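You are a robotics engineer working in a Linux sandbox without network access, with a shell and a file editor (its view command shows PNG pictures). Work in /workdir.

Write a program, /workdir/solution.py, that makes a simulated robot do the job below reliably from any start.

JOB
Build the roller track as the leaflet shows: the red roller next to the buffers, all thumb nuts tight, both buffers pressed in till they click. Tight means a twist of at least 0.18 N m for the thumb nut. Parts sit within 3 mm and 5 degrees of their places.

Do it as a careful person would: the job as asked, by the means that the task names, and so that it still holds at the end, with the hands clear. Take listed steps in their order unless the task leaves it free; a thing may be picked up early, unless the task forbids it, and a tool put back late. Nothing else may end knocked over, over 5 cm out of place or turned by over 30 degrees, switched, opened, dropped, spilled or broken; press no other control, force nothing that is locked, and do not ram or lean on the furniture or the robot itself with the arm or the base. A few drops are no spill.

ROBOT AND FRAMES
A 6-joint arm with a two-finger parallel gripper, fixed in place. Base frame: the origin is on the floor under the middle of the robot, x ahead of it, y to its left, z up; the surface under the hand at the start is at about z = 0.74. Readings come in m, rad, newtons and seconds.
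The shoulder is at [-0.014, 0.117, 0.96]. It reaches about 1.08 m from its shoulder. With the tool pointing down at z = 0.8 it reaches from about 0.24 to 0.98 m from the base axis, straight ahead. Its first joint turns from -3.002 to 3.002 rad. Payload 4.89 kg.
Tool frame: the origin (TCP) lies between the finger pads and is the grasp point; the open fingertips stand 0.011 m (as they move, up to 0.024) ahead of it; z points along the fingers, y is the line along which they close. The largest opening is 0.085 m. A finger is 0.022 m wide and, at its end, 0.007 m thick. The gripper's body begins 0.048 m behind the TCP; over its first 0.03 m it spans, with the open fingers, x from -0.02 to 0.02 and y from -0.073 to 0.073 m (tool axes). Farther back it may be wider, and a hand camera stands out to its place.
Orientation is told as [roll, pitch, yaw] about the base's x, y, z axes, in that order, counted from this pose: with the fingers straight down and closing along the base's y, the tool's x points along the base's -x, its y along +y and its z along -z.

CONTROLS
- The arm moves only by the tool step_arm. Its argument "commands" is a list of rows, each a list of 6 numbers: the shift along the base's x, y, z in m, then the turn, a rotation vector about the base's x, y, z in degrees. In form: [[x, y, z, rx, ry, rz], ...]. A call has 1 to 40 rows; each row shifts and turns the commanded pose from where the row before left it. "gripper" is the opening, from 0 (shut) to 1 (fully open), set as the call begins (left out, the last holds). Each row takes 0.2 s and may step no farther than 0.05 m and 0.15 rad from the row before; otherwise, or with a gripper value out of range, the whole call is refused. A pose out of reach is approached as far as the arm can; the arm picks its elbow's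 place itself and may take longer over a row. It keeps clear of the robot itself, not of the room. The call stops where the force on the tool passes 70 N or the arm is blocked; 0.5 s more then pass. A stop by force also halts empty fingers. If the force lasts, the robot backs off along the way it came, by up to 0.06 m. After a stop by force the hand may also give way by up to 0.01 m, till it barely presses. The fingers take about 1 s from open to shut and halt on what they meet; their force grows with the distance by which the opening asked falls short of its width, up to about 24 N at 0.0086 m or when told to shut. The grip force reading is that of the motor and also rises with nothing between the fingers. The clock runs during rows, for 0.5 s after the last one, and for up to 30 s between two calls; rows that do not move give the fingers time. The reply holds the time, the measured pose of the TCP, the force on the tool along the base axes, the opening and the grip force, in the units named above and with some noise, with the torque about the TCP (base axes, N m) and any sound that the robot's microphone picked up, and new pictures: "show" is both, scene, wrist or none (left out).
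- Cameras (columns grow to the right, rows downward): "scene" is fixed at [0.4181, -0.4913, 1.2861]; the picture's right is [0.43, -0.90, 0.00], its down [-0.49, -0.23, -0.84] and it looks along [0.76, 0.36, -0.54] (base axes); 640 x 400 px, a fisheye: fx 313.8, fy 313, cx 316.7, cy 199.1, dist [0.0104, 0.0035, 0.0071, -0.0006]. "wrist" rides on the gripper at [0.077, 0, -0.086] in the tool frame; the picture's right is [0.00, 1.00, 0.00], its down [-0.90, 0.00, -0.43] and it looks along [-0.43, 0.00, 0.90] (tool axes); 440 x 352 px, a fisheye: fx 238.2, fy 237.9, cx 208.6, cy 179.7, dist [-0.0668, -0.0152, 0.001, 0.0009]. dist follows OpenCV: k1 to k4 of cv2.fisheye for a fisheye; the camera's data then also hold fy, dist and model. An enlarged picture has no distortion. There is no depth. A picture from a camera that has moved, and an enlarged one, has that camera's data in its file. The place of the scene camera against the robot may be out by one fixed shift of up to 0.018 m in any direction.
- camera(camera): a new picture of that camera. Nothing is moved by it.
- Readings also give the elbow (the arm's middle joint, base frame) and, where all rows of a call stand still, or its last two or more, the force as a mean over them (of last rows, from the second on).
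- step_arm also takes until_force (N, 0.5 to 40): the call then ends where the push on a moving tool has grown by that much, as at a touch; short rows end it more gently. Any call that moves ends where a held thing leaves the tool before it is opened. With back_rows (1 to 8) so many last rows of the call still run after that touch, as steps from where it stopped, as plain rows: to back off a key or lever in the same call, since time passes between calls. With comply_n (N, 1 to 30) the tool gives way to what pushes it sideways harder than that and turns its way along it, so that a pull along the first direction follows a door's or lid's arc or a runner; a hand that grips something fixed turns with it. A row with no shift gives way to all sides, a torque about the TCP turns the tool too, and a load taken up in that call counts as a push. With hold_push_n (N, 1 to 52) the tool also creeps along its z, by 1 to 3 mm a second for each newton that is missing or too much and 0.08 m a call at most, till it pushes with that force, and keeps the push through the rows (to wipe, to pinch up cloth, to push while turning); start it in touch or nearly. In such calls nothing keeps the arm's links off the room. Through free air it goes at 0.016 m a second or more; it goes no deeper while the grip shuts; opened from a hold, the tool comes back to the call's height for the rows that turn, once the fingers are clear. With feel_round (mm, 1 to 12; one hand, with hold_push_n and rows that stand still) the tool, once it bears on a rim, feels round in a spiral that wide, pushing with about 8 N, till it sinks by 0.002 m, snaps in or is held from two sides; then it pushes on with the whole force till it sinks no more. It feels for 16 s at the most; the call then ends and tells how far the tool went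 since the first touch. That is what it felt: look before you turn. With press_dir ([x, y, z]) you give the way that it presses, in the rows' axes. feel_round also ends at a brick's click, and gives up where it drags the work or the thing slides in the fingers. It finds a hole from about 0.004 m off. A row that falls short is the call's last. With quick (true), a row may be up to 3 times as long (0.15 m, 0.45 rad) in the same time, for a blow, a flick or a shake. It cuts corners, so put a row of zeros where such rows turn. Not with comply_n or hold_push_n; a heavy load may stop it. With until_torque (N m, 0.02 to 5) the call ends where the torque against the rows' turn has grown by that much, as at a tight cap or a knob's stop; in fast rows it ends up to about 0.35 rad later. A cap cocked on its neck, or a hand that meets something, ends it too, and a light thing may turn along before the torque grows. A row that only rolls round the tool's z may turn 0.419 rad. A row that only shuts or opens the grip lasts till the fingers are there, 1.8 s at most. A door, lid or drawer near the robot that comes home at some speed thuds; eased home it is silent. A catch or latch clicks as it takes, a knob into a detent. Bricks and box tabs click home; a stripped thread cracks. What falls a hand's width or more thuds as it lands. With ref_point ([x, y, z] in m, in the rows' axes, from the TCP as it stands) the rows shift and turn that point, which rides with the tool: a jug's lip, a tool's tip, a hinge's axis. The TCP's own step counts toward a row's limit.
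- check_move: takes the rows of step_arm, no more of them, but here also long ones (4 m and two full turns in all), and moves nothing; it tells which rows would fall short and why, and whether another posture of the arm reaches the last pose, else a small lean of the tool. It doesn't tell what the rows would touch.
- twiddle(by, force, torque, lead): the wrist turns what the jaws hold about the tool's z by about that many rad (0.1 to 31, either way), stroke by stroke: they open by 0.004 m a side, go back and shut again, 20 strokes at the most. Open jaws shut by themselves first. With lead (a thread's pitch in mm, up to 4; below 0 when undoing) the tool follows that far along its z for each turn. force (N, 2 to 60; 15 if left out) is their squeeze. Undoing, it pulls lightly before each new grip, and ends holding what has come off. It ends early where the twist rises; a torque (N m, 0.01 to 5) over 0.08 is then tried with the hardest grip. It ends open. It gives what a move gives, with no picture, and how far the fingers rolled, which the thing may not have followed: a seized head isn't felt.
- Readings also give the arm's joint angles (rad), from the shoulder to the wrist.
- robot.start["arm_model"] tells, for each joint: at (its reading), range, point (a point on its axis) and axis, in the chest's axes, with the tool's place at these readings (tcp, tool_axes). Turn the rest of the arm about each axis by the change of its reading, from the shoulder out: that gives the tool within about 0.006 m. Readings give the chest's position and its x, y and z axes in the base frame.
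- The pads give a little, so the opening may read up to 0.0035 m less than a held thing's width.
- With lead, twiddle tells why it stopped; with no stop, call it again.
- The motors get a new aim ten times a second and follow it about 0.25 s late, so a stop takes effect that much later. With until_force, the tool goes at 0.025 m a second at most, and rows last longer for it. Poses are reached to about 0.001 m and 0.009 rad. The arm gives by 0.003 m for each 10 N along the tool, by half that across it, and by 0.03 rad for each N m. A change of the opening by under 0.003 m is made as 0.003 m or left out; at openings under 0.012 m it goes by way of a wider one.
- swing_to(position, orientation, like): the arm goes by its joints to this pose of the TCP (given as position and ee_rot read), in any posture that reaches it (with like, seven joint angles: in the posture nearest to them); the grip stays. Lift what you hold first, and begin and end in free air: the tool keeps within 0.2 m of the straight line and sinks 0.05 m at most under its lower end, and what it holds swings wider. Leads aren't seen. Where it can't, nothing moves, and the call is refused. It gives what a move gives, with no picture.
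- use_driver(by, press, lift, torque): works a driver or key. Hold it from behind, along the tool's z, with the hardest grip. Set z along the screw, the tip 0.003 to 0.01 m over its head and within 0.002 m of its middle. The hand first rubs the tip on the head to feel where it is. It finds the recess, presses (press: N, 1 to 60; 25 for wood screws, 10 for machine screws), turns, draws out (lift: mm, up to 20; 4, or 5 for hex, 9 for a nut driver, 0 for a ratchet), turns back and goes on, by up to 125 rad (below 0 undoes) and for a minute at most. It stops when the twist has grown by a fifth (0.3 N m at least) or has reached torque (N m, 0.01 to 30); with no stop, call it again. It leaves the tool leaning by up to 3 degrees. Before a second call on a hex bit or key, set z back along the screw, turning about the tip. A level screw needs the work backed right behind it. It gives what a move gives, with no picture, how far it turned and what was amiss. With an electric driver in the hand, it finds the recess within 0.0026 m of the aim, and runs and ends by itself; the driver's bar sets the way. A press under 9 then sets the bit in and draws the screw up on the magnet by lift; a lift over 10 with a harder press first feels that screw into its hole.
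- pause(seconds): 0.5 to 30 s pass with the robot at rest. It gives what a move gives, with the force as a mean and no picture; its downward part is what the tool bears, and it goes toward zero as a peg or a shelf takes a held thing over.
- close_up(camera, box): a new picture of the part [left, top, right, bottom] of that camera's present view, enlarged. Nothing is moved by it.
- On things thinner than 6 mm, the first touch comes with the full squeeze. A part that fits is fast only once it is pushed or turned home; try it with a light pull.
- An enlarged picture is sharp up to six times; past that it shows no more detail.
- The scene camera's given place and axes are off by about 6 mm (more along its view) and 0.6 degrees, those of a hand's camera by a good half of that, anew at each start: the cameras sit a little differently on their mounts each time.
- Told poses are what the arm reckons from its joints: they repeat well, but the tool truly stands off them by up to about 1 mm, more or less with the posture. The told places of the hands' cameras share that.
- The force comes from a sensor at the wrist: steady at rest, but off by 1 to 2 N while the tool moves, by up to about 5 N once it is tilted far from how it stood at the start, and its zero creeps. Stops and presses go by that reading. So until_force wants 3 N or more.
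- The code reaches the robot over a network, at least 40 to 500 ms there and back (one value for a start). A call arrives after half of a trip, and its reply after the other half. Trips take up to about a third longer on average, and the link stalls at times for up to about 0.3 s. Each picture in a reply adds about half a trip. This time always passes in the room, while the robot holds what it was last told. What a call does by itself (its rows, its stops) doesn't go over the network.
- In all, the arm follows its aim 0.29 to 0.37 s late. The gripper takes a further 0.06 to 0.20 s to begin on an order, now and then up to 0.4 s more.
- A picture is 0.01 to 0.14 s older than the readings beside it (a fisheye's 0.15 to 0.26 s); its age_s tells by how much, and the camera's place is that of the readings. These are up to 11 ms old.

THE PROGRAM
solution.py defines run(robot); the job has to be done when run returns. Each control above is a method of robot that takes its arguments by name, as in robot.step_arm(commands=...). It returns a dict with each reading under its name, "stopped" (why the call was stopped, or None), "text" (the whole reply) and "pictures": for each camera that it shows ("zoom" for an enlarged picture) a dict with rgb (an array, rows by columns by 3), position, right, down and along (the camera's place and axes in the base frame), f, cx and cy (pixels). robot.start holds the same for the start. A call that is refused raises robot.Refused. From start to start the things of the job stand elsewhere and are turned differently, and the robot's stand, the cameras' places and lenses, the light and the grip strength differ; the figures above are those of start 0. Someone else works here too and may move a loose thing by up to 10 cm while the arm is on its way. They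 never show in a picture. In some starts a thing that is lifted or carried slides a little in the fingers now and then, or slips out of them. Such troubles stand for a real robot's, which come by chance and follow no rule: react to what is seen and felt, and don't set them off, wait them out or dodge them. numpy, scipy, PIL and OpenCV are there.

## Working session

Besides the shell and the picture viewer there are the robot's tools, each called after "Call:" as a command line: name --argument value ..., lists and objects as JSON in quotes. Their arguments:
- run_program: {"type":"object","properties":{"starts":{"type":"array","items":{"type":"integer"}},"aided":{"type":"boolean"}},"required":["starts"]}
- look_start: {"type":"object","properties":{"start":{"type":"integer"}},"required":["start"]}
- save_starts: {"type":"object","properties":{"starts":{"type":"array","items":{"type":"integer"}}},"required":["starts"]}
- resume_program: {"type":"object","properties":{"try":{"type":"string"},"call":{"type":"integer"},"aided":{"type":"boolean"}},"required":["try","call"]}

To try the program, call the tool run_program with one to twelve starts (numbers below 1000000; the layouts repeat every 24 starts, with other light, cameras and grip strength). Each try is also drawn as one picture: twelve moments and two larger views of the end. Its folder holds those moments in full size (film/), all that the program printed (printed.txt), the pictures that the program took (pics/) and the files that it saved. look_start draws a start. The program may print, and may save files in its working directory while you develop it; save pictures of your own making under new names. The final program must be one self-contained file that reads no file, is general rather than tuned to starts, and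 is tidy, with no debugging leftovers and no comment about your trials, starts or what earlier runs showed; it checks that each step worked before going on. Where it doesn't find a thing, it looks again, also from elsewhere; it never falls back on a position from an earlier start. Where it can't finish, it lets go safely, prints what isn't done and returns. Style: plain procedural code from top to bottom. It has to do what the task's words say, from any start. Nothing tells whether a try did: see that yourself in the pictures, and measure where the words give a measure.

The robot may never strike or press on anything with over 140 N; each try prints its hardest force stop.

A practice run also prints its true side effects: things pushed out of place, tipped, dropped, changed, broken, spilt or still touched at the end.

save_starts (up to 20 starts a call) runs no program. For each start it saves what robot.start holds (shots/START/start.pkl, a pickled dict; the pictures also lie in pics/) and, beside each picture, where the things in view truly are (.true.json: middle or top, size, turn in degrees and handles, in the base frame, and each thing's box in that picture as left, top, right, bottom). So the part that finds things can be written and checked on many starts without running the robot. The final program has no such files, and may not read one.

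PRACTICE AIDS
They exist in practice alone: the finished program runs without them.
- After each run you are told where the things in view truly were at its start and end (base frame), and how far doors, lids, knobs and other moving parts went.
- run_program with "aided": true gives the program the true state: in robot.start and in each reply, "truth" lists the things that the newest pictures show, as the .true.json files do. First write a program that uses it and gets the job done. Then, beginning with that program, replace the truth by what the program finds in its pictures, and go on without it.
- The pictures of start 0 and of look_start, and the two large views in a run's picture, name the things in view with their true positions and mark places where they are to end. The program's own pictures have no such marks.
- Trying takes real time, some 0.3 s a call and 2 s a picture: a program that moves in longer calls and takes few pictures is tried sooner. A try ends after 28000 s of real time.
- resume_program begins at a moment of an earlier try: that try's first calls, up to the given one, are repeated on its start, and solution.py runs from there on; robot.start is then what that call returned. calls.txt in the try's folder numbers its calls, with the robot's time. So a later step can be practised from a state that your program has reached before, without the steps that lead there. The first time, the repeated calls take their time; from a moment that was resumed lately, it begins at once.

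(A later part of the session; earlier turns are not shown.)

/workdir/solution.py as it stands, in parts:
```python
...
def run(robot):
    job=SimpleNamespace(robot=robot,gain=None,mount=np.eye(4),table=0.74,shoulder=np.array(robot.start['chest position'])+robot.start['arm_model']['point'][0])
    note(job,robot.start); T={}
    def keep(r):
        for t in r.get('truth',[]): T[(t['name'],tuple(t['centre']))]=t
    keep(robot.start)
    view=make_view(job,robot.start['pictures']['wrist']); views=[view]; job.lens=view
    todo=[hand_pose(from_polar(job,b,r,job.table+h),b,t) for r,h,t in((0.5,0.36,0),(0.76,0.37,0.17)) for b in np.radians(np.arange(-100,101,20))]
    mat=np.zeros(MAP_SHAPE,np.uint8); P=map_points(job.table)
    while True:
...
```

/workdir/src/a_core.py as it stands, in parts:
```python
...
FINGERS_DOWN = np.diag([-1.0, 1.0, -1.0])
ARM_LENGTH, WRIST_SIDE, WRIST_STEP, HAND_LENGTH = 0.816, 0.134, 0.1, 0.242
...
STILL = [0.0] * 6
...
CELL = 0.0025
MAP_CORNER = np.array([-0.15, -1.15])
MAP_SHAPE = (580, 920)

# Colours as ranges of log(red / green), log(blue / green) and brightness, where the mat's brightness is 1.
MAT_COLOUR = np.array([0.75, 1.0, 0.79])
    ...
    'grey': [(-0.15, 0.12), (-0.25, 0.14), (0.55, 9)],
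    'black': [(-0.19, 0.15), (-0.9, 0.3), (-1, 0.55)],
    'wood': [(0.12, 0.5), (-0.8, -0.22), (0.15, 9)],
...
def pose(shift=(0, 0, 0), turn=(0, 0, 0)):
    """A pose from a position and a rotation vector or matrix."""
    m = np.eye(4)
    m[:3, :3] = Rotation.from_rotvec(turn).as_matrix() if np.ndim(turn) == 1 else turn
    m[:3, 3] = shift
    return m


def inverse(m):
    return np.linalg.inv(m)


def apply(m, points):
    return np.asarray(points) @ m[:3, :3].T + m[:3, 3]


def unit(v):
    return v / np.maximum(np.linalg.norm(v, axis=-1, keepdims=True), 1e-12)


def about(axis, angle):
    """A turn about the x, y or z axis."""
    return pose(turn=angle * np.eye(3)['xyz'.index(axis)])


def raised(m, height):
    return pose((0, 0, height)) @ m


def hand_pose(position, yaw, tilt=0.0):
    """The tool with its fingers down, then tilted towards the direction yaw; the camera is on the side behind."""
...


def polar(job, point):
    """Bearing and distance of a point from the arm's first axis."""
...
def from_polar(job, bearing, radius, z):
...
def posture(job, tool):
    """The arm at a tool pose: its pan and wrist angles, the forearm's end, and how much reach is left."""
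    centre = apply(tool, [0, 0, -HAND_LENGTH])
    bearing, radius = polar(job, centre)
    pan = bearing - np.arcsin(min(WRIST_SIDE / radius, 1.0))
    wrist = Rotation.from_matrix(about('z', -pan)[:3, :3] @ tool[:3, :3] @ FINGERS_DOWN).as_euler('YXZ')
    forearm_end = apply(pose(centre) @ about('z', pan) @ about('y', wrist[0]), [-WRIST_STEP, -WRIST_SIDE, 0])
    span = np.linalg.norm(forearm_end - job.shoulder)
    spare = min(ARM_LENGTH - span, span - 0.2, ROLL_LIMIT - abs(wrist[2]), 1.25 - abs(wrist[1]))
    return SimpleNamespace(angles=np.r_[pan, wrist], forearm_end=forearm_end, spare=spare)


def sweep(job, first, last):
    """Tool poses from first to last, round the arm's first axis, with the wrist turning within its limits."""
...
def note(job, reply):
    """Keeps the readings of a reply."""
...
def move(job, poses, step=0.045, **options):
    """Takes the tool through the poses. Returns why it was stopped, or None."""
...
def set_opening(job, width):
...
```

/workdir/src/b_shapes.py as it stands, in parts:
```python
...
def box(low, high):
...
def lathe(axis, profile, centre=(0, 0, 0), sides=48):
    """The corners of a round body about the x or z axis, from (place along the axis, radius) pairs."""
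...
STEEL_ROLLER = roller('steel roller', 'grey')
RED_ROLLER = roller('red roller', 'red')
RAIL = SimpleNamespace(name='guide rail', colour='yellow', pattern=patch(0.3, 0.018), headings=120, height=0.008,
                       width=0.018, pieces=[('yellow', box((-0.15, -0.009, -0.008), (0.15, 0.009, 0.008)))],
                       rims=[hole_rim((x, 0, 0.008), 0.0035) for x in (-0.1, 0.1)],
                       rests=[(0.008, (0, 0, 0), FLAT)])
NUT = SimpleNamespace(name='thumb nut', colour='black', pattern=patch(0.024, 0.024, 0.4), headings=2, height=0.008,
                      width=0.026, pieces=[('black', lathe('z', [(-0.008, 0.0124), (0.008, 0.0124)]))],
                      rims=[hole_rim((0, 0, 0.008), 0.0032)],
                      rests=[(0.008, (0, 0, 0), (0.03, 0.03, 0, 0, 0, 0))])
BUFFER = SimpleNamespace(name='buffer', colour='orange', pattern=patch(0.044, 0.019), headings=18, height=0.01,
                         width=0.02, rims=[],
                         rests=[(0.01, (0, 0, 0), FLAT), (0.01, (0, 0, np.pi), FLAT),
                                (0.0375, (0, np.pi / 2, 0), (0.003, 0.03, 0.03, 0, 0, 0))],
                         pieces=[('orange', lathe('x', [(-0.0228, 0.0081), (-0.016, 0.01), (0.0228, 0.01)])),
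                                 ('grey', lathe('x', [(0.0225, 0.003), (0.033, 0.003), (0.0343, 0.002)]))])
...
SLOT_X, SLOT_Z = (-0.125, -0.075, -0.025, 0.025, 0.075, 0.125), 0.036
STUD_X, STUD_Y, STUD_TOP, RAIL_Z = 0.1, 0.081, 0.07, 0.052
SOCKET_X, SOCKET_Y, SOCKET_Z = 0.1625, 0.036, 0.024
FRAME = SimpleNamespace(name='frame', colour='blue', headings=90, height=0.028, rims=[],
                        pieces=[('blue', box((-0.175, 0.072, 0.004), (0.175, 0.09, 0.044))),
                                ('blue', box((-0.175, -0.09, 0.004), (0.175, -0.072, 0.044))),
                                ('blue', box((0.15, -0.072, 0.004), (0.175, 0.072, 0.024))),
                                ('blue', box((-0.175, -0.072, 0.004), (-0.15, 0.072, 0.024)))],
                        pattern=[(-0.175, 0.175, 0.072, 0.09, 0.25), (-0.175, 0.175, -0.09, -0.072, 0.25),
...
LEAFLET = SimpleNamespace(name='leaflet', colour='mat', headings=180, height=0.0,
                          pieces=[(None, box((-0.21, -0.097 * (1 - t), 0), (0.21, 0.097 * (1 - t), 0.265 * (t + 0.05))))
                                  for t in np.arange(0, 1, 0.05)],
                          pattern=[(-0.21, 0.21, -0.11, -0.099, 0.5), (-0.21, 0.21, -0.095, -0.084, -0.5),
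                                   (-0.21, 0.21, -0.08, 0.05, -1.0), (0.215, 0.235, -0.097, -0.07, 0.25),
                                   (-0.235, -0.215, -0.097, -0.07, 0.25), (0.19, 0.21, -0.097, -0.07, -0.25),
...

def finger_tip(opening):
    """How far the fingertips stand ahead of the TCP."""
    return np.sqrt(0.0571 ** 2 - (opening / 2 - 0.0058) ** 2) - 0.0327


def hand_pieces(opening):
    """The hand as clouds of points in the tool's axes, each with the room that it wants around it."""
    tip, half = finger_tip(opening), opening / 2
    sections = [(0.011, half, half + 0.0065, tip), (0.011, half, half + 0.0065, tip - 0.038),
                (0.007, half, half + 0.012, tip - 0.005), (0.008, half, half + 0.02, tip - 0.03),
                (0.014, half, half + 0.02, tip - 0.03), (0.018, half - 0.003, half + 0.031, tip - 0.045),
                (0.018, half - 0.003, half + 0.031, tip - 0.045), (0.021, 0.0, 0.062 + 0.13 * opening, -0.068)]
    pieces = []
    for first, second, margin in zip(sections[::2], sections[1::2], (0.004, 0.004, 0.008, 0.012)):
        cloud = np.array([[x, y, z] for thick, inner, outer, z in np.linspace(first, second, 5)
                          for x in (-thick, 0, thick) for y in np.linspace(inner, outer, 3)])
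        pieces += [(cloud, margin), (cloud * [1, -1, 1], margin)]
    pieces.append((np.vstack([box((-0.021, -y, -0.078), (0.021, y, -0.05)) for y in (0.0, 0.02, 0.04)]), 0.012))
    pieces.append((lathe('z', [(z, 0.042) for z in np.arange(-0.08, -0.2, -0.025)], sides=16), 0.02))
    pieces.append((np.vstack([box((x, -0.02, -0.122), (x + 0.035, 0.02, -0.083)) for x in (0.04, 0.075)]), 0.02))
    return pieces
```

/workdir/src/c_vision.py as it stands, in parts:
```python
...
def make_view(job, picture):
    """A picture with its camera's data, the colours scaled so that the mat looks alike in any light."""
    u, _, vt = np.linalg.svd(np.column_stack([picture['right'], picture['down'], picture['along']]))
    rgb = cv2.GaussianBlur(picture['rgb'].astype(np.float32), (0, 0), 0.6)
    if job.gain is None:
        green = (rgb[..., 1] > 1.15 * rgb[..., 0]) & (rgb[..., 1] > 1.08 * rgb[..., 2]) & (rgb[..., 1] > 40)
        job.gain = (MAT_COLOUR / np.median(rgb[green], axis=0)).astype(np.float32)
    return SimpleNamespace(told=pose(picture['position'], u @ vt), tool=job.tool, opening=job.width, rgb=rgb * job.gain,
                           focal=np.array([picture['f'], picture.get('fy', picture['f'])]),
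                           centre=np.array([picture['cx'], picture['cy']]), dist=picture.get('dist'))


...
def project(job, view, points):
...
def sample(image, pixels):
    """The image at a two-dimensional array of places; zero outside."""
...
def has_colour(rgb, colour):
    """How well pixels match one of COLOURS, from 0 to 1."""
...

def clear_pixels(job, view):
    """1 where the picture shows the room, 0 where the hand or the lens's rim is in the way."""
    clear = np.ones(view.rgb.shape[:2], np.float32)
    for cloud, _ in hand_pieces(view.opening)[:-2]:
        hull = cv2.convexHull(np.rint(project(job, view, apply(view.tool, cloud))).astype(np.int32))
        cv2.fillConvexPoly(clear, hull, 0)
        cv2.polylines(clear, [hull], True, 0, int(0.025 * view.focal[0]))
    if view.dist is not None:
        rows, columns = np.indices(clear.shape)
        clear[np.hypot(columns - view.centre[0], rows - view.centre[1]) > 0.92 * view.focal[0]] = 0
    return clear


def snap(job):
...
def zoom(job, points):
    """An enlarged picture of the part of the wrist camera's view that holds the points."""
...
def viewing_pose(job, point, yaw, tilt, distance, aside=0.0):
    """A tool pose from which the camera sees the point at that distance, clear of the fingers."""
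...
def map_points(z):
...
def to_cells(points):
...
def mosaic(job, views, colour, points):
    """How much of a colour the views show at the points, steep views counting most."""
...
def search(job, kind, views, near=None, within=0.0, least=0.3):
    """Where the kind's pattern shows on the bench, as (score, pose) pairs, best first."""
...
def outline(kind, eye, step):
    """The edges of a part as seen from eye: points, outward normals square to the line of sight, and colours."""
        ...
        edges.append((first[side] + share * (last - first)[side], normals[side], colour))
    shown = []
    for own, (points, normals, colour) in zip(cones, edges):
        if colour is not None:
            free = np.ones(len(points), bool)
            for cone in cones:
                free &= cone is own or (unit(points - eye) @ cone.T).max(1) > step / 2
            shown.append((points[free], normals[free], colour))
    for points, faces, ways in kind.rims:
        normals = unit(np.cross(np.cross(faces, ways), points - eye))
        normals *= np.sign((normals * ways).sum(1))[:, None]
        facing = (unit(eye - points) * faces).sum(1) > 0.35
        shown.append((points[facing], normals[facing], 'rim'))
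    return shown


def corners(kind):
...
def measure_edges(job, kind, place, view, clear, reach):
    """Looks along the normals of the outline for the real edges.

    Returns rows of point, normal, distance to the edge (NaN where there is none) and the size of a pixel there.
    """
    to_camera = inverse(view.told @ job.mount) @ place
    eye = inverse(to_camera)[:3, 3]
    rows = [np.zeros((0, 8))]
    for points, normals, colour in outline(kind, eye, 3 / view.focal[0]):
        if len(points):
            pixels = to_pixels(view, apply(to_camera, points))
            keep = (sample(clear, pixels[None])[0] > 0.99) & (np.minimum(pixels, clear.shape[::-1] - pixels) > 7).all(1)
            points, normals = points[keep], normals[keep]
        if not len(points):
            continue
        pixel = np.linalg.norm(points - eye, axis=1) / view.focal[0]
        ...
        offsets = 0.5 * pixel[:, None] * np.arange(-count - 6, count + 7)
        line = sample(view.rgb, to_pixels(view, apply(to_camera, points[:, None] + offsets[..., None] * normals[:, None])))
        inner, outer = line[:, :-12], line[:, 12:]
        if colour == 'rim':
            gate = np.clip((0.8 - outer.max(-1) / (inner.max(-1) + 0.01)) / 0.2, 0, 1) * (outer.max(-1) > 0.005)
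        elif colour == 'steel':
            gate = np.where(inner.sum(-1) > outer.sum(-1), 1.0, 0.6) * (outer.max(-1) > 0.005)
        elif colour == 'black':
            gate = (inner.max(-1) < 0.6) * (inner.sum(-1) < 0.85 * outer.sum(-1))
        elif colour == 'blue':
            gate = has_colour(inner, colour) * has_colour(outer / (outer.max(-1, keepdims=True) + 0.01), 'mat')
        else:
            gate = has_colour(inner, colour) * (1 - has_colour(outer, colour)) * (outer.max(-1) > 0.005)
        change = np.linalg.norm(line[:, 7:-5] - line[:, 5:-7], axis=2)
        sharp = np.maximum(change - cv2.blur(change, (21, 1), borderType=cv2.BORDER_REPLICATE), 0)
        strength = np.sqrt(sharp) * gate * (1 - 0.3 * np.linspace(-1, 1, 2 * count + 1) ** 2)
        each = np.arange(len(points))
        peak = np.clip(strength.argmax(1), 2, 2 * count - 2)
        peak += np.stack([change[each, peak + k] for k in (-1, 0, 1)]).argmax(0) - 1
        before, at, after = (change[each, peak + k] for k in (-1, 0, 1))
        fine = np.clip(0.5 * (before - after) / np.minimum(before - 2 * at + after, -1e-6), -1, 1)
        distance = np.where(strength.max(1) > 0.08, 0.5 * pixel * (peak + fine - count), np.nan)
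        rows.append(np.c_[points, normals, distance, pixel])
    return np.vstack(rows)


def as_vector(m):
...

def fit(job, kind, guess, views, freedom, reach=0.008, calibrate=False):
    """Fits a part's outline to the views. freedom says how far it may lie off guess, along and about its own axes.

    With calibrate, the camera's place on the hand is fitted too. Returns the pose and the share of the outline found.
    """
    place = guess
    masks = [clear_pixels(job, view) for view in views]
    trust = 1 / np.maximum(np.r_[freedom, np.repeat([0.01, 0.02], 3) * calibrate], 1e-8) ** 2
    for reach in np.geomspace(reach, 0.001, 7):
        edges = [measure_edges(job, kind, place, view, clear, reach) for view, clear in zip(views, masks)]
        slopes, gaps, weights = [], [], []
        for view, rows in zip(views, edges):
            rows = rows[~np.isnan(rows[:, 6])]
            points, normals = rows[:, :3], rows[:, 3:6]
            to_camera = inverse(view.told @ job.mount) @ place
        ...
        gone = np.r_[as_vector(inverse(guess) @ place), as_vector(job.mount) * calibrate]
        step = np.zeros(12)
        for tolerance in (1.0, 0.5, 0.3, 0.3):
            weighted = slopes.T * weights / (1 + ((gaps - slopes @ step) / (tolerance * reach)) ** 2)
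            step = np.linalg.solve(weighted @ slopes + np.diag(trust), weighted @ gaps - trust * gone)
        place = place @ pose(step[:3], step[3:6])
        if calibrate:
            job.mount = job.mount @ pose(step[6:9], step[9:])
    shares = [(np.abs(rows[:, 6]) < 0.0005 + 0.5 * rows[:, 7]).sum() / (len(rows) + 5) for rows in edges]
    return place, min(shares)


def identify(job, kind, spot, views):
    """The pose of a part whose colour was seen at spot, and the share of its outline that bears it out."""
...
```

View /workdir/m2.png

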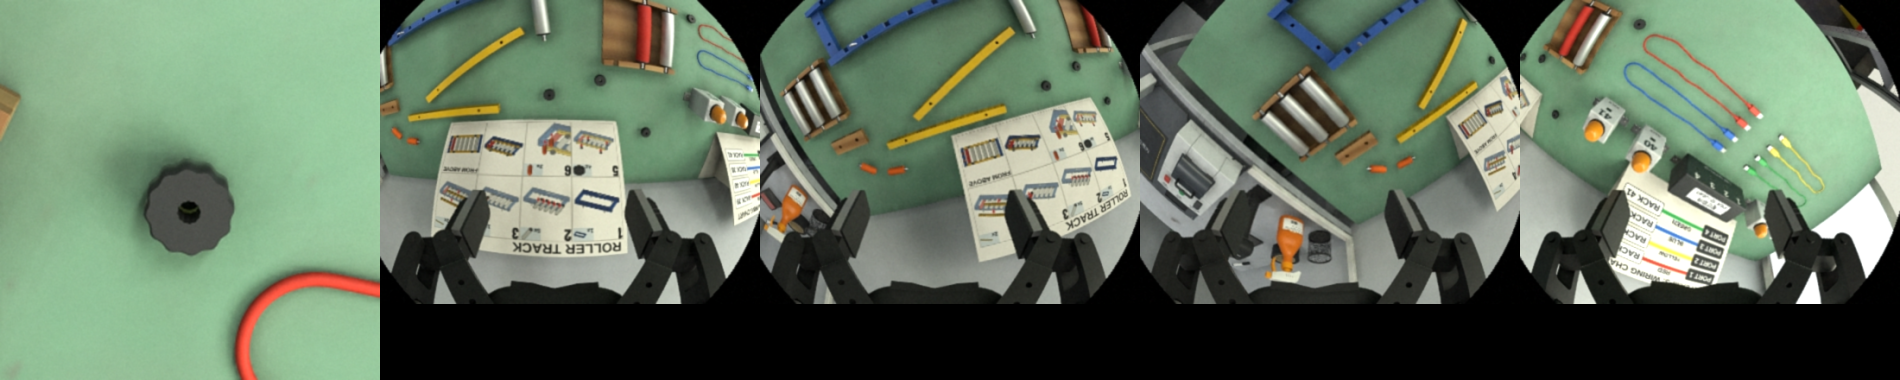

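```bash
cd /workdir && python - <<'E'
s=open('src/a_core.py').read()
s=s.replace("(-0.9, 0.3), (-1, 0.55)","(-0.9, 0.3), (-1, 0.8)")
s=s.replace('''MAP_SHAPE = (580, 920)
''','''MAP_SHAPE = (580, 920)
LEVELS = np.array([0, 8, 17, 25, 32, 46, 53, 62, 78, 100, 125, 150, 175, 200, 225, 250, 275, 300]) / 1000
''')
s=s.replace('''    forearm_end = apply(pose(centre) @ about('z', pan) @ about('y', wrist[0]), [-WRIST_STEP, -WRIST_SIDE, 0])
    span = np.linalg.norm(forearm_end - job.shoulder)
''','''    joints = apply(pose(centre) @ about('z', pan) @ about('y', wrist[0]),
                   [[0, 0, 0], [-WRIST_STEP, 0, 0], [-WRIST_STEP, -WRIST_SIDE, 0]])
    span = np.linalg.norm(joints[2] - job.shoulder)
''').replace("forearm_end=forearm_end","joints=joints").replace("the forearm's end, and","the places of its three wrist joints, and")
open('src/a_core.py','w').write(s)

s=open('src/c_vision.py').read()
s=s.replace("(inner.max(-1) < 0.6)","(inner.max(-1) < 0.8)")
s=s.replace('''tool=job.tool, opening=job.width, rgb=rgb * job.gain,
''','''rgb=rgb * job.gain,
                           tool=job.tool, opening=job.width,
''')
s=s.replace('''def clear_pixels(job, view):
    """1 where the picture shows the room, 0 where the hand or the lens's rim is in the way."""
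    clear = np.ones(view.rgb.shape[:2], np.float32)
    for cloud, _ in hand_pieces(view.opening)[:-2]:
''','''def clear_pixels(job, view, load=None):
    """1 where the picture shows the room, 0 where the hand, its load or the lens's rim is in the way."""
    clear = np.ones(view.rgb.shape[:2], np.float32)
    for cloud in [cloud for cloud, _ in hand_pieces(view.opening)[:-2]] + ([] if load is None else [load]):
''')
s=s.replace("def fit(job, kind, guess, views, freedom, reach=0.008, calibrate=False):","def fit(job, kind, guess, views, freedom, reach=0.008, calibrate=False, load=None):").replace("masks = [clear_pixels(job, view) for","masks = [clear_pixels(job, view, load) for")
s=s.replace("distance to the edge (NaN where there is none) and the size of a pixel there.","distance to the edge (NaN where there is none), a pixel's size, and 1 for a rim.")
s=s.replace("np.zeros((0, 8))","np.zeros((0, 9))").replace("np.c_[points, normals, distance, pixel]","np.c_[points, normals, distance, pixel, np.full(len(points), colour == 'rim')]")
s=s.replace('''    shares = [(np.abs(rows[:, 6]) < 0.0005 + 0.5 * rows[:, 7]).sum() / (len(rows) + 5) for rows in edges]
    return place, min(shares)
''','''    shares = []
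    for rows in edges:
        hits, rim = np.abs(rows[:, 6]) < 0.0005 + 0.5 * rows[:, 7], rows[:, 8] > 0
        share = hits.sum() / (len(rows) + 5)
        shares.append(min(share, hits[rim].mean() + 0.3) if rim.sum() > 15 else share)
    return place, min(shares)
''')
s=s.replace("    for points, faces, ways in kind.rims:","    for points, faces, ways in kind.rims:")
open('src/c_vision.py','w').write(s)

s=open('src/b_shapes.py').read()
s=s.replace("def hand_pieces(opening):","def hand_pieces(opening):")
open('src/b_shapes.py','w').write(s)
E
cat > src/d_plan.py <<'E'
# ---------------------------------------------------------------- keeping clear of things

def footprint(points, margin=0.0):
    """The cells of the map under a convex body."""
    mask = np.zeros(MAP_SHAPE, np.uint8)
    hull = cv2.convexHull(to_cells(points)[:, ::-1].astype(np.int32))
    cv2.fillConvexPoly(mask, hull, 1)
    if margin:
        cv2.polylines(mask, [hull], True, 1, int(2 * margin / CELL))
    return mask > 0


def distance_to(mask):
    return cv2.distanceTransform((~mask).astype(np.uint8), cv2.DIST_L2, 5) * CELL


def carve(job, view):
    """Lowers the map wherever the camera sees through to the mat or to something known to be low."""
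    floor = np.ones(view.rgb.shape[:2], np.float32)
    for colour, height in (('blue', 0.045), ('red', 0.045), ('wood', 0.031), ('yellow', 0.016), ('mat', 0.0)):
        floor[has_colour(view.rgb, colour) > 0.5] = height
    floor[clear_pixels(job, view) == 0] = 1
    floor[[0, -1]] = floor[:, [0, -1]] = 1
    floor = cv2.dilate(floor, np.ones((2, 2)))
    ground = map_points(job.table)
    near = job.bench & (np.linalg.norm(ground[..., :2] - view.told[:2, 3], axis=-1) < 0.55)
    for level in LEVELS:
        cells = near & (job.heights > level)
        pixels = np.rint(project(job, view, ground[cells] + [0, 0, level])).astype(int)
        column, row = np.clip(pixels, 0, np.array(floor.shape[::-1]) - 1).T
        job.heights[cells] = np.where(floor[row, column] <= level, level, job.heights[cells])


def assembly(job):
    """The frame with the parts that sit in it; these hide some of its outline."""
    fitted = [(None, apply(step.seat, corners(step.kind)[::3] if step.kind is NUT else piece))
              for step in job.steps if step.done for _, piece in step.kind.pieces[:1]]
    return SimpleNamespace(pieces=FRAME.pieces + fitted, rims=[])


def measure_room(job, ignore=None):
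    """For each level, how far every cell is from anything higher; the body ignore doesn't count."""
    heights = job.heights.copy()
    bodies = [] if job.leaflet is None else [apply(job.leaflet, piece) for _, piece in LEAFLET.pieces]
    if bodies:
        heights[footprint(bodies[0], 0.01)] = 0
    if job.frame is not None:
        heights[footprint(apply(job.frame, corners(FRAME)), 0.006)] = 0
        bodies += [apply(job.frame, piece) for _, piece in assembly(job).pieces]
        bodies += [apply(job.frame, lathe('z', [(STUD_TOP, 0.004)], (x, y, 0), 8))
                   for x in (-STUD_X, STUD_X) for y in (-STUD_Y, STUD_Y)]
    if ignore is not None:
        heights[footprint(ignore, 0.005)] = 0
    for body in bodies:
        under = footprint(body)
        heights[under] = np.maximum(heights[under], body[:, 2].max() - job.table)
    job.room = np.stack([np.minimum(distance_to(heights > level), 0.3) - distance_to(heights <= level)
                         for level in LEVELS])


def room_at(job, points, headroom=0.0):
    level = np.searchsorted(LEVELS, points[:, 2] - job.table - headroom, 'right') - 1
    return job.room[(np.maximum(level, 0), *to_cells(points).T)]


def crowding(job, tool, pieces):
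    """How near the arm and the hand's pieces come to things: 0 is clear, 1 a touch, inf out of reach."""
    arm = posture(job, tool)
    if arm.spare < 0:
        return np.inf
    forearm = np.linspace(arm.joints[2], job.shoulder, 12)[1:4] + [0, 0, 0.015]
    balls = [((np.vstack([arm.joints, forearm])[:, None] + WRIST_BALL).reshape(-1, 3), 0.025)]
    total = 0.0
    for points, margin in balls + [(apply(tool, cloud), margin) for cloud, margin in pieces]:
        lowest = points[:, 2].min() - job.table
        if lowest < 0.0012:
            return np.inf
        gap = min(room_at(job, points, margin / 2).min(), 2 * lowest)
        total += np.clip(1 - gap / margin, 0, 2.5) ** 2
    return total


def load_points(job):
    """Points all over the held part, in the tool's axes."""
    low, high = corners(job.held.kind).min(0), corners(job.held.kind).max(0)
    slices = [box((x, *low[1:]), (x, *high[1:])) for x in np.linspace(low[0], high[0], 13)]
    return apply(job.held.place, np.vstack(slices))


def travel(job, goal):
    """Goes to a pose by the lowest and shortest way that is clear. Returns why it was stopped, or None."""
    pieces = hand_pieces(job.width) + ([(load_points(job), 0.015)] if job.held else [])
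    routes = []
    for height in (0.0, 0.15, 0.23, 0.37):
        for radius in (1.2, 0.72, 0.56):
            z = max(job.table + height, job.tool[2, 3], goal[2, 3]) if height else None
            stops = [job.tool, *(waypoint(job, end, z, radius) for end in (job.tool, goal) if height), goal]
            path = [m for first, last in zip(stops, stops[1:]) for m in sweep(job, first, last)]
            cost = 0.02 * len(path) + 2 * height
            if not routes or cost < min(routes)[0]:
                routes.append((cost + sum(min(crowding(job, m, pieces), 100) for m in path), len(routes), path))
    return move(job, min(routes)[2])


def waypoint(job, end, z, radius):
    """The pose end at the height z, drawn in to the radius, or farther if the arm's reach asks for it."""
    bearing, distance = polar(job, end[:3, 3])
    for distance in min(distance, radius) - np.arange(0, 0.3, 0.02):
        stop = pose(from_polar(job, bearing, distance, z), end[:3, :3])
        if np.linalg.norm(posture(job, stop).joints[2] - job.shoulder) < ARM_LENGTH - 0.005:
            break
    return stop


def go_and_look(job, point, unlike=None, distances=(0.32, 0.42), yaws=None):
    """Takes a picture of a point from a free place that has it in sight, and from another side than the view unlike."""
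    bearing, _ = polar(job, point)
    pieces = hand_pieces(job.width) + ([(load_points(job), 0.015)] if job.held else [])
    choices = []
    for yaw in bearing + np.radians([-60, -30, 0, 30, 60]) if yaws is None else yaws:
        for tilt in np.radians([0, 12, 24, 36]):
            for distance in distances:
                tool = viewing_pose(job, point, yaw, tilt, distance)
                sight = unit((tool @ inverse(job.lens.tool) @ job.lens.told)[:3, 3] - point)
                hidden = room_at(job, point + np.outer(np.arange(0.07, 0.3, 0.02), sight)) < 0.012
                cost = crowding(job, tool, pieces) + 0.3 * hidden.sum() + tilt + 2 * distance
                cost += 0.05 * abs(posture(job, tool).angles[3] - posture(job, job.tool).angles[3])
                if unlike is not None:
                    cost += 10 * max(0.33 - np.linalg.norm(sight - unit(unlike.told[:3, 3] - point)), 0)
                choices.append((cost, len(choices), tool))
    travel(job, min(choices)[2])
    return snap(job)


# ---------------------------------------------------------------- looking over the bench

def survey(job):
    """Takes pictures all over the mat, from other places each time, and never leaves the space above it."""
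    shift = (0.0, 0.5, 0.25, 0.75)[job.surveys % 4]
    job.surveys += 1
    stations = [hand_pose(from_polar(job, bearing, radius, job.table + 0.37), bearing, tilt)
                for radius, tilt in ((0.53 - 0.12 * shift, 0.15 - 0.2 * shift), (0.78 - 0.05 * shift, 0.24))
                for bearing in np.radians(20 * (np.arange(-5, 6) + shift))]
    ground = map_points(job.table)
    views = [snap(job)]
    while True:
        mat = cv2.erode((mosaic(job, views[-1:], 'mat', ground) > 0.7).astype(np.uint8), np.ones((9, 9))) > 0
        job.bench = footprint(ground[mat | job.bench])
        inside = distance_to(~job.bench)
        ahead = [(np.linalg.norm(tool[:3, 3] - job.tool[:3, 3]), i) for i, tool in enumerate(stations)
                 if inside[tuple(to_cells(tool[:3, 3]))] > 0.08]
        if not ahead:
            break
        travel(job, stations.pop(min(ahead)[1]))
        views.append(snap(job))
    job.views = views
    draw_map(job)


def draw_map(job):
    """Works out from the survey how high things may stand on each cell, and where the leaflet is."""
    job.heights = np.where(job.bench, LEVELS[-1], np.minimum(1.5 * distance_to(job.bench), LEVELS[-1]))
    job.heights[~job.bench & (np.linalg.norm(map_points(0)[..., :2] - job.shoulder[:2], axis=-1) < 0.5)] = 0
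    for view in job.views:
        carve(job, view)
    leaflets = search(job, LEAFLET, job.views, least=0.55)
    job.leaflet = leaflets[0][1] if leaflets else job.leaflet
    job.leads = {}
    measure_room(job)


def find_frame(job):
    """Finds the frame, and calibrates the wrist camera on it from several sides. Returns whether that worked."""
    for _ in range(3):
        survey(job)
        for _, spot in search(job, FRAME, job.views, least=0.55)[:1]:
            job.frame = raised(spot, -FRAME.height)
            if look_at_frame(job, rough=True) and calibrate(job):
                draw_map(job)
                return True
    return False


def calibrate(job):
    """Fits the camera's place on the hand and the bench's height, and tells the frame's ends apart."""
    middle = apply(job.frame, [0, 0, 0.02])
    bearing, _ = polar(job, middle)
    views = []
    for yaw, tilt, aside in ((80, 0, -0.3), (0, 25, 0), (0, 0, 0.35), (-80, 25, -0.2), (-160, 10, 0), (-160, -10, 0)):
        tool = viewing_pose(job, middle, bearing + np.radians(yaw), np.radians(tilt), 0.31, aside)
        if crowding(job, tool, hand_pieces(job.width)) < 1:
            travel(job, tool)
            views.append(snap(job))
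    for reach in (0.012, 0.003):
        job.frame, share = fit(job, FRAME, job.frame, views, (0.02, 0.02, 0.001, 0, 0, 0.1), reach, calibrate=True)
    if share < 0.4 or len(views) < 3:
        job.mount = np.eye(4)
        return False
    job.table = job.frame[2, 3]
    sockets = np.array([[[x, y, SOCKET_Z] for y in (-SOCKET_Y, SOCKET_Y)] for x in (-SOCKET_X, SOCKET_X)])
    brightness = sum(sample(view.rgb.sum(-1), project(job, view, apply(job.frame, sockets))) * weight /
                     (sample(view.rgb.sum(-1), project(job, view, apply(job.frame, sockets * [1, 0.65, 1]))) + 0.01)
                     - weight for view in views
                     for weight in [sample(clear_pixels(job, view), project(job, view, apply(job.frame, sockets)))])
    if brightness[0].sum() < brightness[1].sum():
        job.frame = job.frame @ about('z', np.pi)
    return True


def look_at_frame(job, rough=False):
    """Measures where the frame stands now, looking around for it if it has been moved. Returns the view or None."""
    for distance in (0.3, 0.42, 0.32, 0.36):
        measure_room(job)
        yaws = np.arctan2(job.frame[1, 0], job.frame[0, 0]) + np.array([-0.5, 0.5]) * np.pi
        view = go_and_look(job, apply(job.frame, [0, 0, 0.02]), distances=[distance], yaws=yaws)
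        load = load_points(job) if job.held else None
        freedom = (0.02, 0.02, 0.01 * rough, 0, 0, 0.1)
        place, share = fit(job, assembly(job), job.frame, [view], freedom, load=load)
        moved = share < 0.6
        for _, spot in search(job, FRAME, [view], job.frame[:3, 3], 0.16, 0.1)[:moved]:
            guess = raised(spot, -FRAME.height) @ about('z', np.pi * (spot[:2, 0] @ job.frame[:2, 0] < 0))
            place, share = max((place, share), fit(job, assembly(job), guess, [view], freedom, load=load),
                               key=lambda result: result[1])
        if share > 0.45:
            shift = np.linalg.norm(place[:2, 3] - job.frame[:2, 3])
            job.frame = pose([*place[:2, 3], job.table], place[:3, :3])
            if shift < 0.02:
                measure_room(job)
                return view
    return None


def is_fitted(job, kind, place):
    return any(step.done and step.kind is kind and
               np.linalg.norm((job.frame @ step.seat - place)[:2, 3]) < 0.015 for step in job.steps)


def inspect(job, kind, point):
    """Looks from two sides for a loose part near the point. Returns its pose and how free that is, or None."""
    for _ in range(2):
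        first = go_and_look(job, point)
        spots = [(np.linalg.norm(spot[:2, 3] - point[:2]) - 0.2 * score, i, spot)
                 for i, (score, spot) in enumerate(search(job, kind, [first], point, 0.14, 0.4))
                 if not is_fitted(job, kind, spot) and job.bench[tuple(to_cells(spot[:3, 3]))]]
        if not spots:
            return None
        spot = min(spots)[2]
        far, point = np.linalg.norm(spot[:2, 3] - point[:2]) > 0.04, spot[:3, 3]
        if not far:
            break
    around = apply(spot, corners(kind) * 1.1)
    zooms = [zoom(job, around)]
    second = go_and_look(job, point, unlike=first)
    zooms.append(zoom(job, around))
    place, share, freedom = identify(job, kind, spot, zooms)
    for view in (first, second):
        carve(job, view)
    return SimpleNamespace(kind=kind, place=place, freedom=freedom) if share > 0.5 else None


def find_part(job, kind):
    """Finds a loose part of a kind, those on the frame first and then the nearest. Returns it or None."""
    for attempt in range(3):
        if attempt:
            survey(job)
        if kind.name not in job.leads:
            ranked = [(-1 if on_frame(job, spot[:3, 3]) else polar(job, spot[:3, 3])[1], score, spot[:3, 3])
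                      for score, spot in search(job, kind, job.views) if not is_fitted(job, kind, spot)]
            ranked.sort(key=lambda lead: lead[0] if lead[1] > 0.55 else 3 - lead[1])
            job.leads[kind.name] = [point for _, _, point in ranked[:8]]
        leads = job.leads[kind.name]
        while leads:
            part = inspect(job, kind, leads.pop(0))
            if part:
                leads[:] = [point for point in leads if np.linalg.norm(point[:2] - part.place[:2, 3]) > 0.025]
                return part
    return None


def on_frame(job, point):
    return (np.abs(apply(inverse(job.frame), point)[:2]) < (0.185, 0.1)).all()


E
cat > src/e_job.py <<'E'
# ---------------------------------------------------------------- picking up and putting down

def grip(width, opening, depth, tilt=0, along=0.0, yaw=0, lean=0, cost=0.0, final=False):
    """A way to hold a part that lies flat: the tool's pose in its axes, the fingers' lowest corner depth under them."""
    tilt, yaw, lean = np.radians([tilt, yaw, lean])
    aside = 0.005 * np.clip(tilt / 0.78, -1, 1)
    bite = (depth - (0.011 - abs(aside)) * abs(np.sin(tilt)) - (opening / 2 + 0.0065) * abs(np.sin(lean))) / np.cos(tilt)
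    tool = hand_pose((along, 0, 0), yaw, tilt) @ about('x', lean) @ pose((-aside, 0, bite - finger_tip(width)))
    return SimpleNamespace(tool=tool, width=width, opening=opening, cost=cost, final=final)


def grips_for(kind):
    """The ways to hold a part, and the turns that leave it looking the same. Only final grips serve for fitting it."""
    tilts = (15, -15, 28, -28, 38, -38, 45, -45, 51, -51)
    if kind is BUFFER:
        grips = [grip(0.02, opening, 0.008, -60, along, cost=cost + abs(along + 0.008) * 60, final=True)
                 for opening, cost in ((0.034, 0), (0.027, 0.4)) for along in (-0.008, -0.004)]
        for tilt in (0, *tilts):
            cost = 1.5 + abs(tilt) / 60
            grips += [grip(0.02, opening, 0.008, tilt, along, yaw, cost=cost + extra + abs(along) * 40)
                      for yaw in (0, 180) for opening, extra in ((0.034, 0), (0.027, 0.4)) for along in (0, -0.012, 0.012)]
            grips += [grip(0.02, 0.052, 0.008, tilt, 0, yaw, cost=cost + 0.8) for yaw in (25, -25, 155, -155)]
            grips += [grip(0.057, 0.072, 0.008, tilt, 0.006, yaw, cost=cost + 1.2 + abs(abs(yaw) - 90) / 20)
                      for yaw in (90, -90, 78, -78, 102, -102)]
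        return grips, [about('x', angle) for angle in np.radians(np.arange(0, 360, 15))]
    if kind is NUT:
        grips = [grip(0.0255, opening, 0.0055, tilt, cost=extra + (1.5 + abs(tilt) / 60 if tilt else 0), final=not tilt)
                 for tilt in (0, *tilts) for opening, extra in ((0.04, 0), (0.033, 0.4))]
        return grips, [about('z', angle) for angle in np.radians(np.arange(0, 360, 15))]
    if kind is RAIL:
        grips = [grip(0.018, opening, 0.0055, 0, along, 0, lean, extra + abs(along) * 25 + abs(lean) / 12, final=True)
                 for along in (0, -0.05, 0.05) for lean in (0, 5, -5, 10, -10)
                 for opening, extra in ((0.032, 0), (0.025, 0.4))]
        grips += [grip(0.018, 0.03, 0.0055, tilt, along, cost=3 + abs(tilt) / 60 + abs(along) * 10)
                  for tilt in (0, *tilts[:6]) for along in (0, -0.04, 0.04, -0.08, 0.08)]
    else:
        grips = [grip(0.03, opening, depth, tilt, along, cost=extra + abs(along) * 40 + 2.5 * bool(tilt), final=not tilt)
                 for opening, depth, extra in ((0.045, 0.011, 0), (0.038, 0.011, 0.5), (0.038, 0.006, 0.9))
                 for along in (0, -0.015, 0.015, -0.03, 0.03) for tilt in (0, *tilts[:6])]
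    return grips, [np.eye(4), about('z', np.pi)]


def plan_grasp(job, part):
    """The best grip for a part where it lies, and the part's pose turned to suit it."""
    measure_room(job, ignore=apply(part.place, corners(part.kind)))
    grips, turns = grips_for(part.kind)
    best = (np.inf, None, None)
    for hold in sorted(grips, key=lambda hold: hold.cost):
        pieces = hand_pieces(hold.opening)
        for turn in turns if hold.cost < best[0] else []:
            tool = part.place @ turn @ hold.tool
            if abs(tool[2, 1]) < 0.2 and tool[2, 2] < -0.45 and posture(job, raised(tool, 0.05)).spare > 0:
                cost = hold.cost + crowding(job, tool, pieces) + 0.03 * abs(posture(job, tool).angles[3])
                cost += 2 * sum(np.abs(tool - miss).max() < 0.006 + 0.1 * (np.abs(tool - miss)[:3, 3].max() < 0.006)
                                for miss in job.misses)
                best = min(best, (cost, hold, part.place @ turn), key=lambda choice: choice[0])
    return best[1:]


def descend(job, goal, force=6.0):
    """Lowers the tool to a pose in stages, each making up for the lag of the last, and stops at a touch."""
    for height, step in ((0.014, 0.005), (0.007, 0.003), (0.0, 0.002)):
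        if job.tool[2, 3] > goal[2, 3] + height + 0.002 or not height:
            stopped = move(job, [raised(goal, height)], step, until_force=force)
            if stopped:
                return stopped
    return None


def release(job, opening):
    """Opens the fingers and takes the hand up and away."""
    set_opening(job, opening)
    job.held = None
    move(job, [raised(job.tool, 0.05)], 0.02)


def still_held(job):
    """Whether the fingers still have their part; if not, it will be looked for under them."""
    if job.held and abs(job.width - job.held.width) > 0.004:
        job.leads[job.held.kind.name].insert(0, np.r_[job.tool[:2, 3], job.table + job.held.kind.height])
        job.held = None
        set_opening(job, 0.04)
    return job.held is not None


def pick(job, part):
    """Takes a part up, after a last look from close by. Returns whether it is in the hand."""
    kind = part.kind
    hold, place = plan_grasp(job, part)
    if hold is None:
        return False
    job.leads[kind.name].insert(0, place[:3, 3])
    set_opening(job, hold.opening)
    measure_room(job)
    travel(job, raised(place @ hold.tool, 0.05))
    freedom = np.minimum(part.freedom, (0.004, 0.004, 0.002, 0, 0.02, 0.03))
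    place, share = fit(job, kind, place, [zoom(job, apply(place, corners(kind)))], freedom, 0.005)
    if share < 0.4:
        return False
    tool = place @ hold.tool
    if descend(job, tool):
        short = job.tool[2, 3] - tool[2, 3]
        move(job, [raised(job.tool, 0.0015)])
        if short > 0.003:
            job.misses.append(tool)
            move(job, [raised(tool, 0.05)])
            return False
    in_hand = inverse(job.tool) @ place
    set_opening(job, 0)
    if not hold.width - 0.003 < job.width < hold.width + 0.002:
        job.misses.append(tool)
        release(job, hold.opening)
        return False
    job.leads[kind.name].pop(0)
    squared = inverse(hold.tool)
    if hold.final:
        squared = pose([in_hand[0, 3], 0, in_hand[2, 3]], Rotation.from_rotvec(
            as_vector(in_hand @ pose(turn=FINGERS_DOWN))[3:] * [0, 1, 0]).as_matrix() @ FINGERS_DOWN)
    job.held = SimpleNamespace(kind=kind, place=squared, width=job.width, opening=hold.opening, final=hold.final)
    move(job, [raised(job.tool, 0.05)], 0.012)
    return still_held(job)


def put_down(job):
    """Lays the held part on a free spot of the mat where it can be taken up again with a final grip."""
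    held = job.held
    measure_room(job)
    final = next(hold for hold in grips_for(held.kind)[0] if hold.final)
    height = -corners(held.kind)[:, 2].min()
    spots = map_points(job.table + height)[::12, ::12].reshape(-1, 3)
    radii = np.linalg.norm(spots[:, :2] - job.shoulder[:2], axis=1)
    costs = 2 * np.abs(radii - 0.62) + np.linalg.norm(spots - job.tool[:3, 3], axis=1)
    costs += 40 * np.maximum(0.08 - room_at(job, spots, height), 0)
    costs += 5 * np.array([on_frame(job, spot) for spot in spots]) + 5 * ~job.bench[::12, ::12].ravel()
    pieces, again = hand_pieces(held.opening), hand_pieces(final.opening)
    outline_points = apply(inverse(held.place), load_points(job))
    best = (np.inf, None)
    for i in np.argsort(costs)[:60]:
        for yaw in np.radians(np.arange(0, 360, 20)) if costs[i] < best[0] else []:
            place = pose(spots[i]) @ about('z', yaw)
            tool = place @ inverse(held.place)
            cost = costs[i] + crowding(job, raised(tool, 0.004), pieces)
            cost += 100 * max(0.04 - room_at(job, apply(place, outline_points), 1).min(), 0)
            cost += min(crowding(job, place @ final.tool, again), 3 + 20 * (held.kind is BUFFER))
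            best = min(best, (cost, place), key=lambda choice: choice[0])
    tool = best[1] @ inverse(held.place)
    travel(job, raised(tool, 0.05))
    if still_held(job):
        descend(job, raised(tool, -0.006), 4.0)
        move(job, [raised(job.tool, 0.0012)])
        release(job, held.opening)
        job.leads[held.kind.name].insert(0, best[1][:3, 3])


# ---------------------------------------------------------------- fitting the parts

def measure_load(job):
    """Looks how the part sits in the fingers now. Returns whether it was made out."""
    held = job.held
    points = load_points(job)
    view = zoom(job, apply(job.tool, points[points[:, 0] > -0.03]))
    guess = job.tool @ held.place
    place, share = fit(job, held.kind, guess, [view], (0.003, 0.0003, 0.001, 0, 0.01, 0.003), 0.004)
    if share > 0.5:
        held.place = inverse(job.tool) @ place
    return share > 0.5


def hover(job, step, height):
    """Brings the held part over its seat and measures both there. Returns the tool's pose for seating it, or None."""
    held = job.held
    measure_room(job)
    pieces = hand_pieces(job.width + 0.008)
    choices = []
    for turn in grips_for(step.kind)[1]:
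        tool = job.frame @ step.seat @ turn @ inverse(held.place)
        arm = posture(job, tool)
        cost = crowding(job, tool, pieces) + 0.05 * abs(arm.angles[3] - posture(job, job.tool).angles[3])
        choices.append((cost + 10 * (arm.spare < 0.03), len(choices), step.seat @ turn))
    seat = min(choices)[2]
    travel(job, raised(job.frame @ seat @ inverse(held.place), height + 0.025))
    for _ in range(2):
        if not still_held(job):
            return None
        move(job, [raised(job.frame @ seat @ inverse(held.place), height)], 0.01, until_force=8.0)
        place, share = fit(job, assembly(job), job.frame, [snap(job)], (0.001, 0.001, 0, 0, 0, 0.004), 0.003,
                           load=load_points(job))
        if share > 0.4:
            job.frame = place
            if not still_held(job) or not measure_load(job):
                return None
            return job.frame @ seat @ inverse(held.place)
        move(job, [raised(job.tool, 0.03)])
        if not look_at_frame(job):
            return None
        travel(job, raised(job.frame @ seat @ inverse(held.place), height + 0.025))
    return None


def lower_home(job, step, height, feel=0):
    """Lowers the held part into its seat; with feel, it feels round for the hole. Returns whether it went home."""
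    for _ in range(3):
        tool = hover(job, step, height)
        if tool is None:
            return False
        descend(job, raised(tool, -0.004))
        if feel and job.tool[2, 3] > tool[2, 3] + 0.002:
            note(job, job.robot.step_arm(commands=[STILL] * 3, hold_push_n=8, feel_round=feel, press_dir=[0, 0, -1]))
        if still_held(job) and abs(job.tool[2, 3] - tool[2, 3]) < 0.0025:
            return True
        move(job, [raised(job.tool, height + 0.02)], 0.012)
        if not still_held(job) or not look_at_frame(job):
            return False
    return False


def fit_roller(job, step):
    if lower_home(job, step, 0.03):
        release(job, 0.039)
        return True
    return False


def fit_rail(job, step):
    if lower_home(job, step, 0.04):
        release(job, 0.027)
        return True
    return False


def fit_nut(job, step):
    started = SimpleNamespace(kind=NUT, seat=raised(step.seat, 0.0055))
    if not lower_home(job, started, 0.025, feel=3):
        return False
    job.held = None
    tight = False
    for _ in range(6):
        reply = note(job, job.robot.twiddle(by=31, force=15, torque=0.26, lead=1.0))
        tight = 'rose to the torque' in reply['text']
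        if tight or 'nothing' in reply['text']:
            break
    release(job, 0.04)
    return tight


def fit_buffer(job, step):
    tool = hover(job, step, 0.025)
    if tool is None:
        return False
    descend(job, raised(tool, -0.004))
    print('buffer stop', (job.tool - tool)[:3, 3].round(4))
    for force in (10, 15):
        move(job, [raised(job.tool, -0.015)], 0.001, until_force=force)
        print('buffer push', (job.tool - tool)[:3, 3].round(4))
    release(job, 0.03)
    return True


def check_seat(job, step):
    """Looks at the frame, and whether the step's part sits in its place."""
    view = look_at_frame(job)
    if view is None:
        return False
    seat = job.frame @ step.seat
    kind = step.kind
    freedom = (0.005, 0.005, 0.005, 0, 0.05, 0.05)
    place, share = fit(job, kind, seat, [zoom(job, apply(seat, corners(kind)))], freedom, 0.004)
    return share > 0.4 and np.linalg.norm((place - seat)[:3, 3]) < 0.004


def list_steps():
    """The leaflet's steps in their order, each with its part's pose in the frame's axes."""
    steps = [(STEEL_ROLLER if x < SLOT_X[-1] else RED_ROLLER, fit_roller, pose((x, 0, SLOT_Z), (0, 0, np.pi / 2)))
             for x in SLOT_X]
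    steps += [(RAIL, fit_rail, pose((0, y, RAIL_Z))) for y in (-STUD_Y, STUD_Y)]
    steps += [(NUT, fit_nut, pose((x, y, RAIL_Z + 0.016))) for y in (-STUD_Y, STUD_Y) for x in (-STUD_X, STUD_X)]
    steps += [(BUFFER, fit_buffer, pose((SOCKET_X, y, SOCKET_Z + 0.0228), (0, np.pi / 2, 0)))
              for y in (-SOCKET_Y, SOCKET_Y)]
    return [SimpleNamespace(kind=kind, fit=fit_part, seat=seat, done=False) for kind, fit_part, seat in steps]


def do_step(job, step):
    """Finds a part, fits it and checks it, trying again as long as that makes sense."""
    job.misses = []
    for _ in range(8):
        part = find_part(job, step.kind)
        if part is None:
            return
        if not pick(job, part):
            continue
        if job.held.final and step.fit(job, step):
            step.done = True
            step.done = check_seat(job, step)
            if step.done:
                return
            job.leads[step.kind.name].insert(0, (job.frame @ step.seat)[:3, 3])
        elif still_held(job):
            put_down(job)


def begin(robot):
    start = robot.start
    job = SimpleNamespace(robot=robot, shoulder=np.add(start['chest position'], start['arm_model']['point'][0]),
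                          table=0.74, mount=np.eye(4), gain=None, held=None, frame=None, leaflet=None, surveys=0,
                          bench=np.zeros(MAP_SHAPE, bool), heights=np.zeros(MAP_SHAPE), steps=list_steps())
    note(job, start)
    job.lens = snap(job)
    measure_room(job)
    return job


def run(robot):
    job = begin(robot)
    if find_frame(job):
        for step in job.steps:
            do_step(job, step)
            if not step.done:
                break
    move(job, [raised(job.tool, 0.02)])
    missing = [step.kind.name for step in job.steps if not step.done]
    print('Not done: ' + ', '.join(missing) if missing else 'The roller track is built.')
E
python - <<'E'
s=open('/workdir/src/b_shapes.py').read()
s=s.replace('''def finger_tip(opening):''','''# The lower half of a ball that holds one of the wrist's joints.
WRIST_BALL = 0.062 * lathe('z', [(0, 1.0), (-0.7, 0.7), (-1.0, 0.1)], sides=8)


def finger_tip(opening):''')
open('/workdir/src/b_shapes.py','w').write(s)
E
cat > dev/hook.py <<'E'


# ======== development logging (not part of the final program)
import pickle, time, traceback
np.set_printoptions(precision=2, suppress=True, linewidth=220)
_LOG = open('log.txt', 'w'); _S = dict(n=0, clock=0, fits=[], truth={}, calls=0)
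def _w(*a): print('%6.1f c%d' % (_S['clock'], _S['calls']), *a, file=_LOG); _LOG.flush()
def _vec(m): v = as_vector(m); return np.r_[v[:3] * 1e3, np.degrees(v[3:])]
def _wrap(name, after):
    f = globals()[name]
    def g(*a, **k):
        r = f(*a, **k); after(r, *a, **k); return r
    globals()[name] = g
_KN = {'stopped', 'text', 'clock', 'position', 'ee_rot', 'contact_force', 'torque', 'grip_width', 'gripper_force', 'joint angles', 'elbow', 'chest position', 'chest axes', 'truth', 'pictures', 'arm_model', 'mean force', "joints allow a turn about the tool's z of"}
def _note(r, job, reply):
    _S['clock'] = reply['clock']; _S['job'] = job
    extra = {k: v for k, v in reply.items() if k not in _KN and 'stopped' not in k}
    odd = [l for l in reply['text'].split('\n') if ':' not in l and l.strip()]
    if reply['stopped'] or extra or odd: _w('   reply', (reply['stopped'] or '')[:150], extra, odd, reply['position'], reply['contact_force'], reply['grip_width'])
_wrap('note', _note)
def _view(r, job, picture): _S['n'] += 1; r.n = _S['calls']; r.raw = picture['rgb']
_wrap('make_view', _view)
def _fit(r, job, kind, guess, views, freedom, reach=0.008, calibrate=False, load=None):
    who = traceback.extract_stack()[-3].name
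    _w('  fit', len(_S['fits']), who, getattr(kind, 'name', 'assembly'), 'share %.2f' % r[1], 'moved', _vec(inverse(guess) @ r[0]), 'at', r[0][:3, 3] * 1e3, *(['mount', _vec(job.mount)] if calibrate else []))
    _S['fits'].append(dict(who=who, kind=getattr(kind, 'name', None) or kind.pieces, guess=guess, place=r[0], share=r[1], freedom=freedom, reach=reach, load=load, mount=job.mount, table=job.table, views=[v.n for v in views]))
    for v in views: _S.setdefault('views', {})[v.n] = {k: x for k, x in vars(v).items() if k not in ('rgb', 'raw')}
_wrap('fit', _fit)
_wrap('search', lambda r, job, kind, views, *a, **k: _w('  search', kind.name, len(views), ' '.join('%.2f@%.3f,%.3f' % (s, *p[:2, 3]) for s, p in r[:8])))
def _grasp(r, job, part):
    h, p = r
    if h is None: return _w('  no grasp')
    t = p @ h.tool
    _w('  grasp cost %.2f crowd %.2f open %.0f final %s tilt %.0f r %.3f spare %.3f' % (h.cost, crowding(job, t, hand_pieces(h.opening)), h.opening * 1e3, h.final, np.degrees(np.arccos(min(1, -t[2, 2]))), polar(job, p[:3, 3])[1], posture(job, t).spare), _vec(h.tool @ pose(turn=FINGERS_DOWN)))
_wrap('plan_grasp', _grasp)
_wrap('descend', lambda r, job, goal, *a: _w('  descend', bool(r), 'off', (job.tool - goal)[:3, 3] * 1e3, _vec(inverse(goal) @ job.tool)[3:]))
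_wrap('pick', lambda r, job, part: _w(' pick', part.kind.name, r, job.width))
for _n in ('put_down', 'survey', 'lower_home', 'check_seat', 'find_frame'): _wrap(_n, lambda r, job, *a, _n=_n, **k: _w(' ' + _n, r))
_wrap('do_step', lambda r, job, step: _w('STEP', step.kind.name, step.done))
class _Robot:
    def __init__(s, r): s.r = r; s.start = r.start; s.Refused = r.Refused
    def __getattr__(s, n):
        def f(**k):
            _S['calls'] += 1; return getattr(s.r, n)(**k)
        return f
_run = run
def run(robot):
    try: _run(_Robot(robot))
    finally:
        job = _S['job']
        pickle.dump(dict(fits=_S['fits'], views=_S.get('views'), gain=job.gain, heights=job.heights.astype(np.float16), frame=job.frame, leaflet=job.leaflet, bench=job.bench, table=job.table), open('dev.pkl', 'wb'))
E
cat > build.sh <<'E'
#!/bin/sh
cd /workdir && cat src/*.py "$@" > solution.py && python -m py_compile solution.py && wc -l solution.py
E
chmod +x build.sh; ./build.sh dev/hook.py
```

```text
1168 solution.py
```

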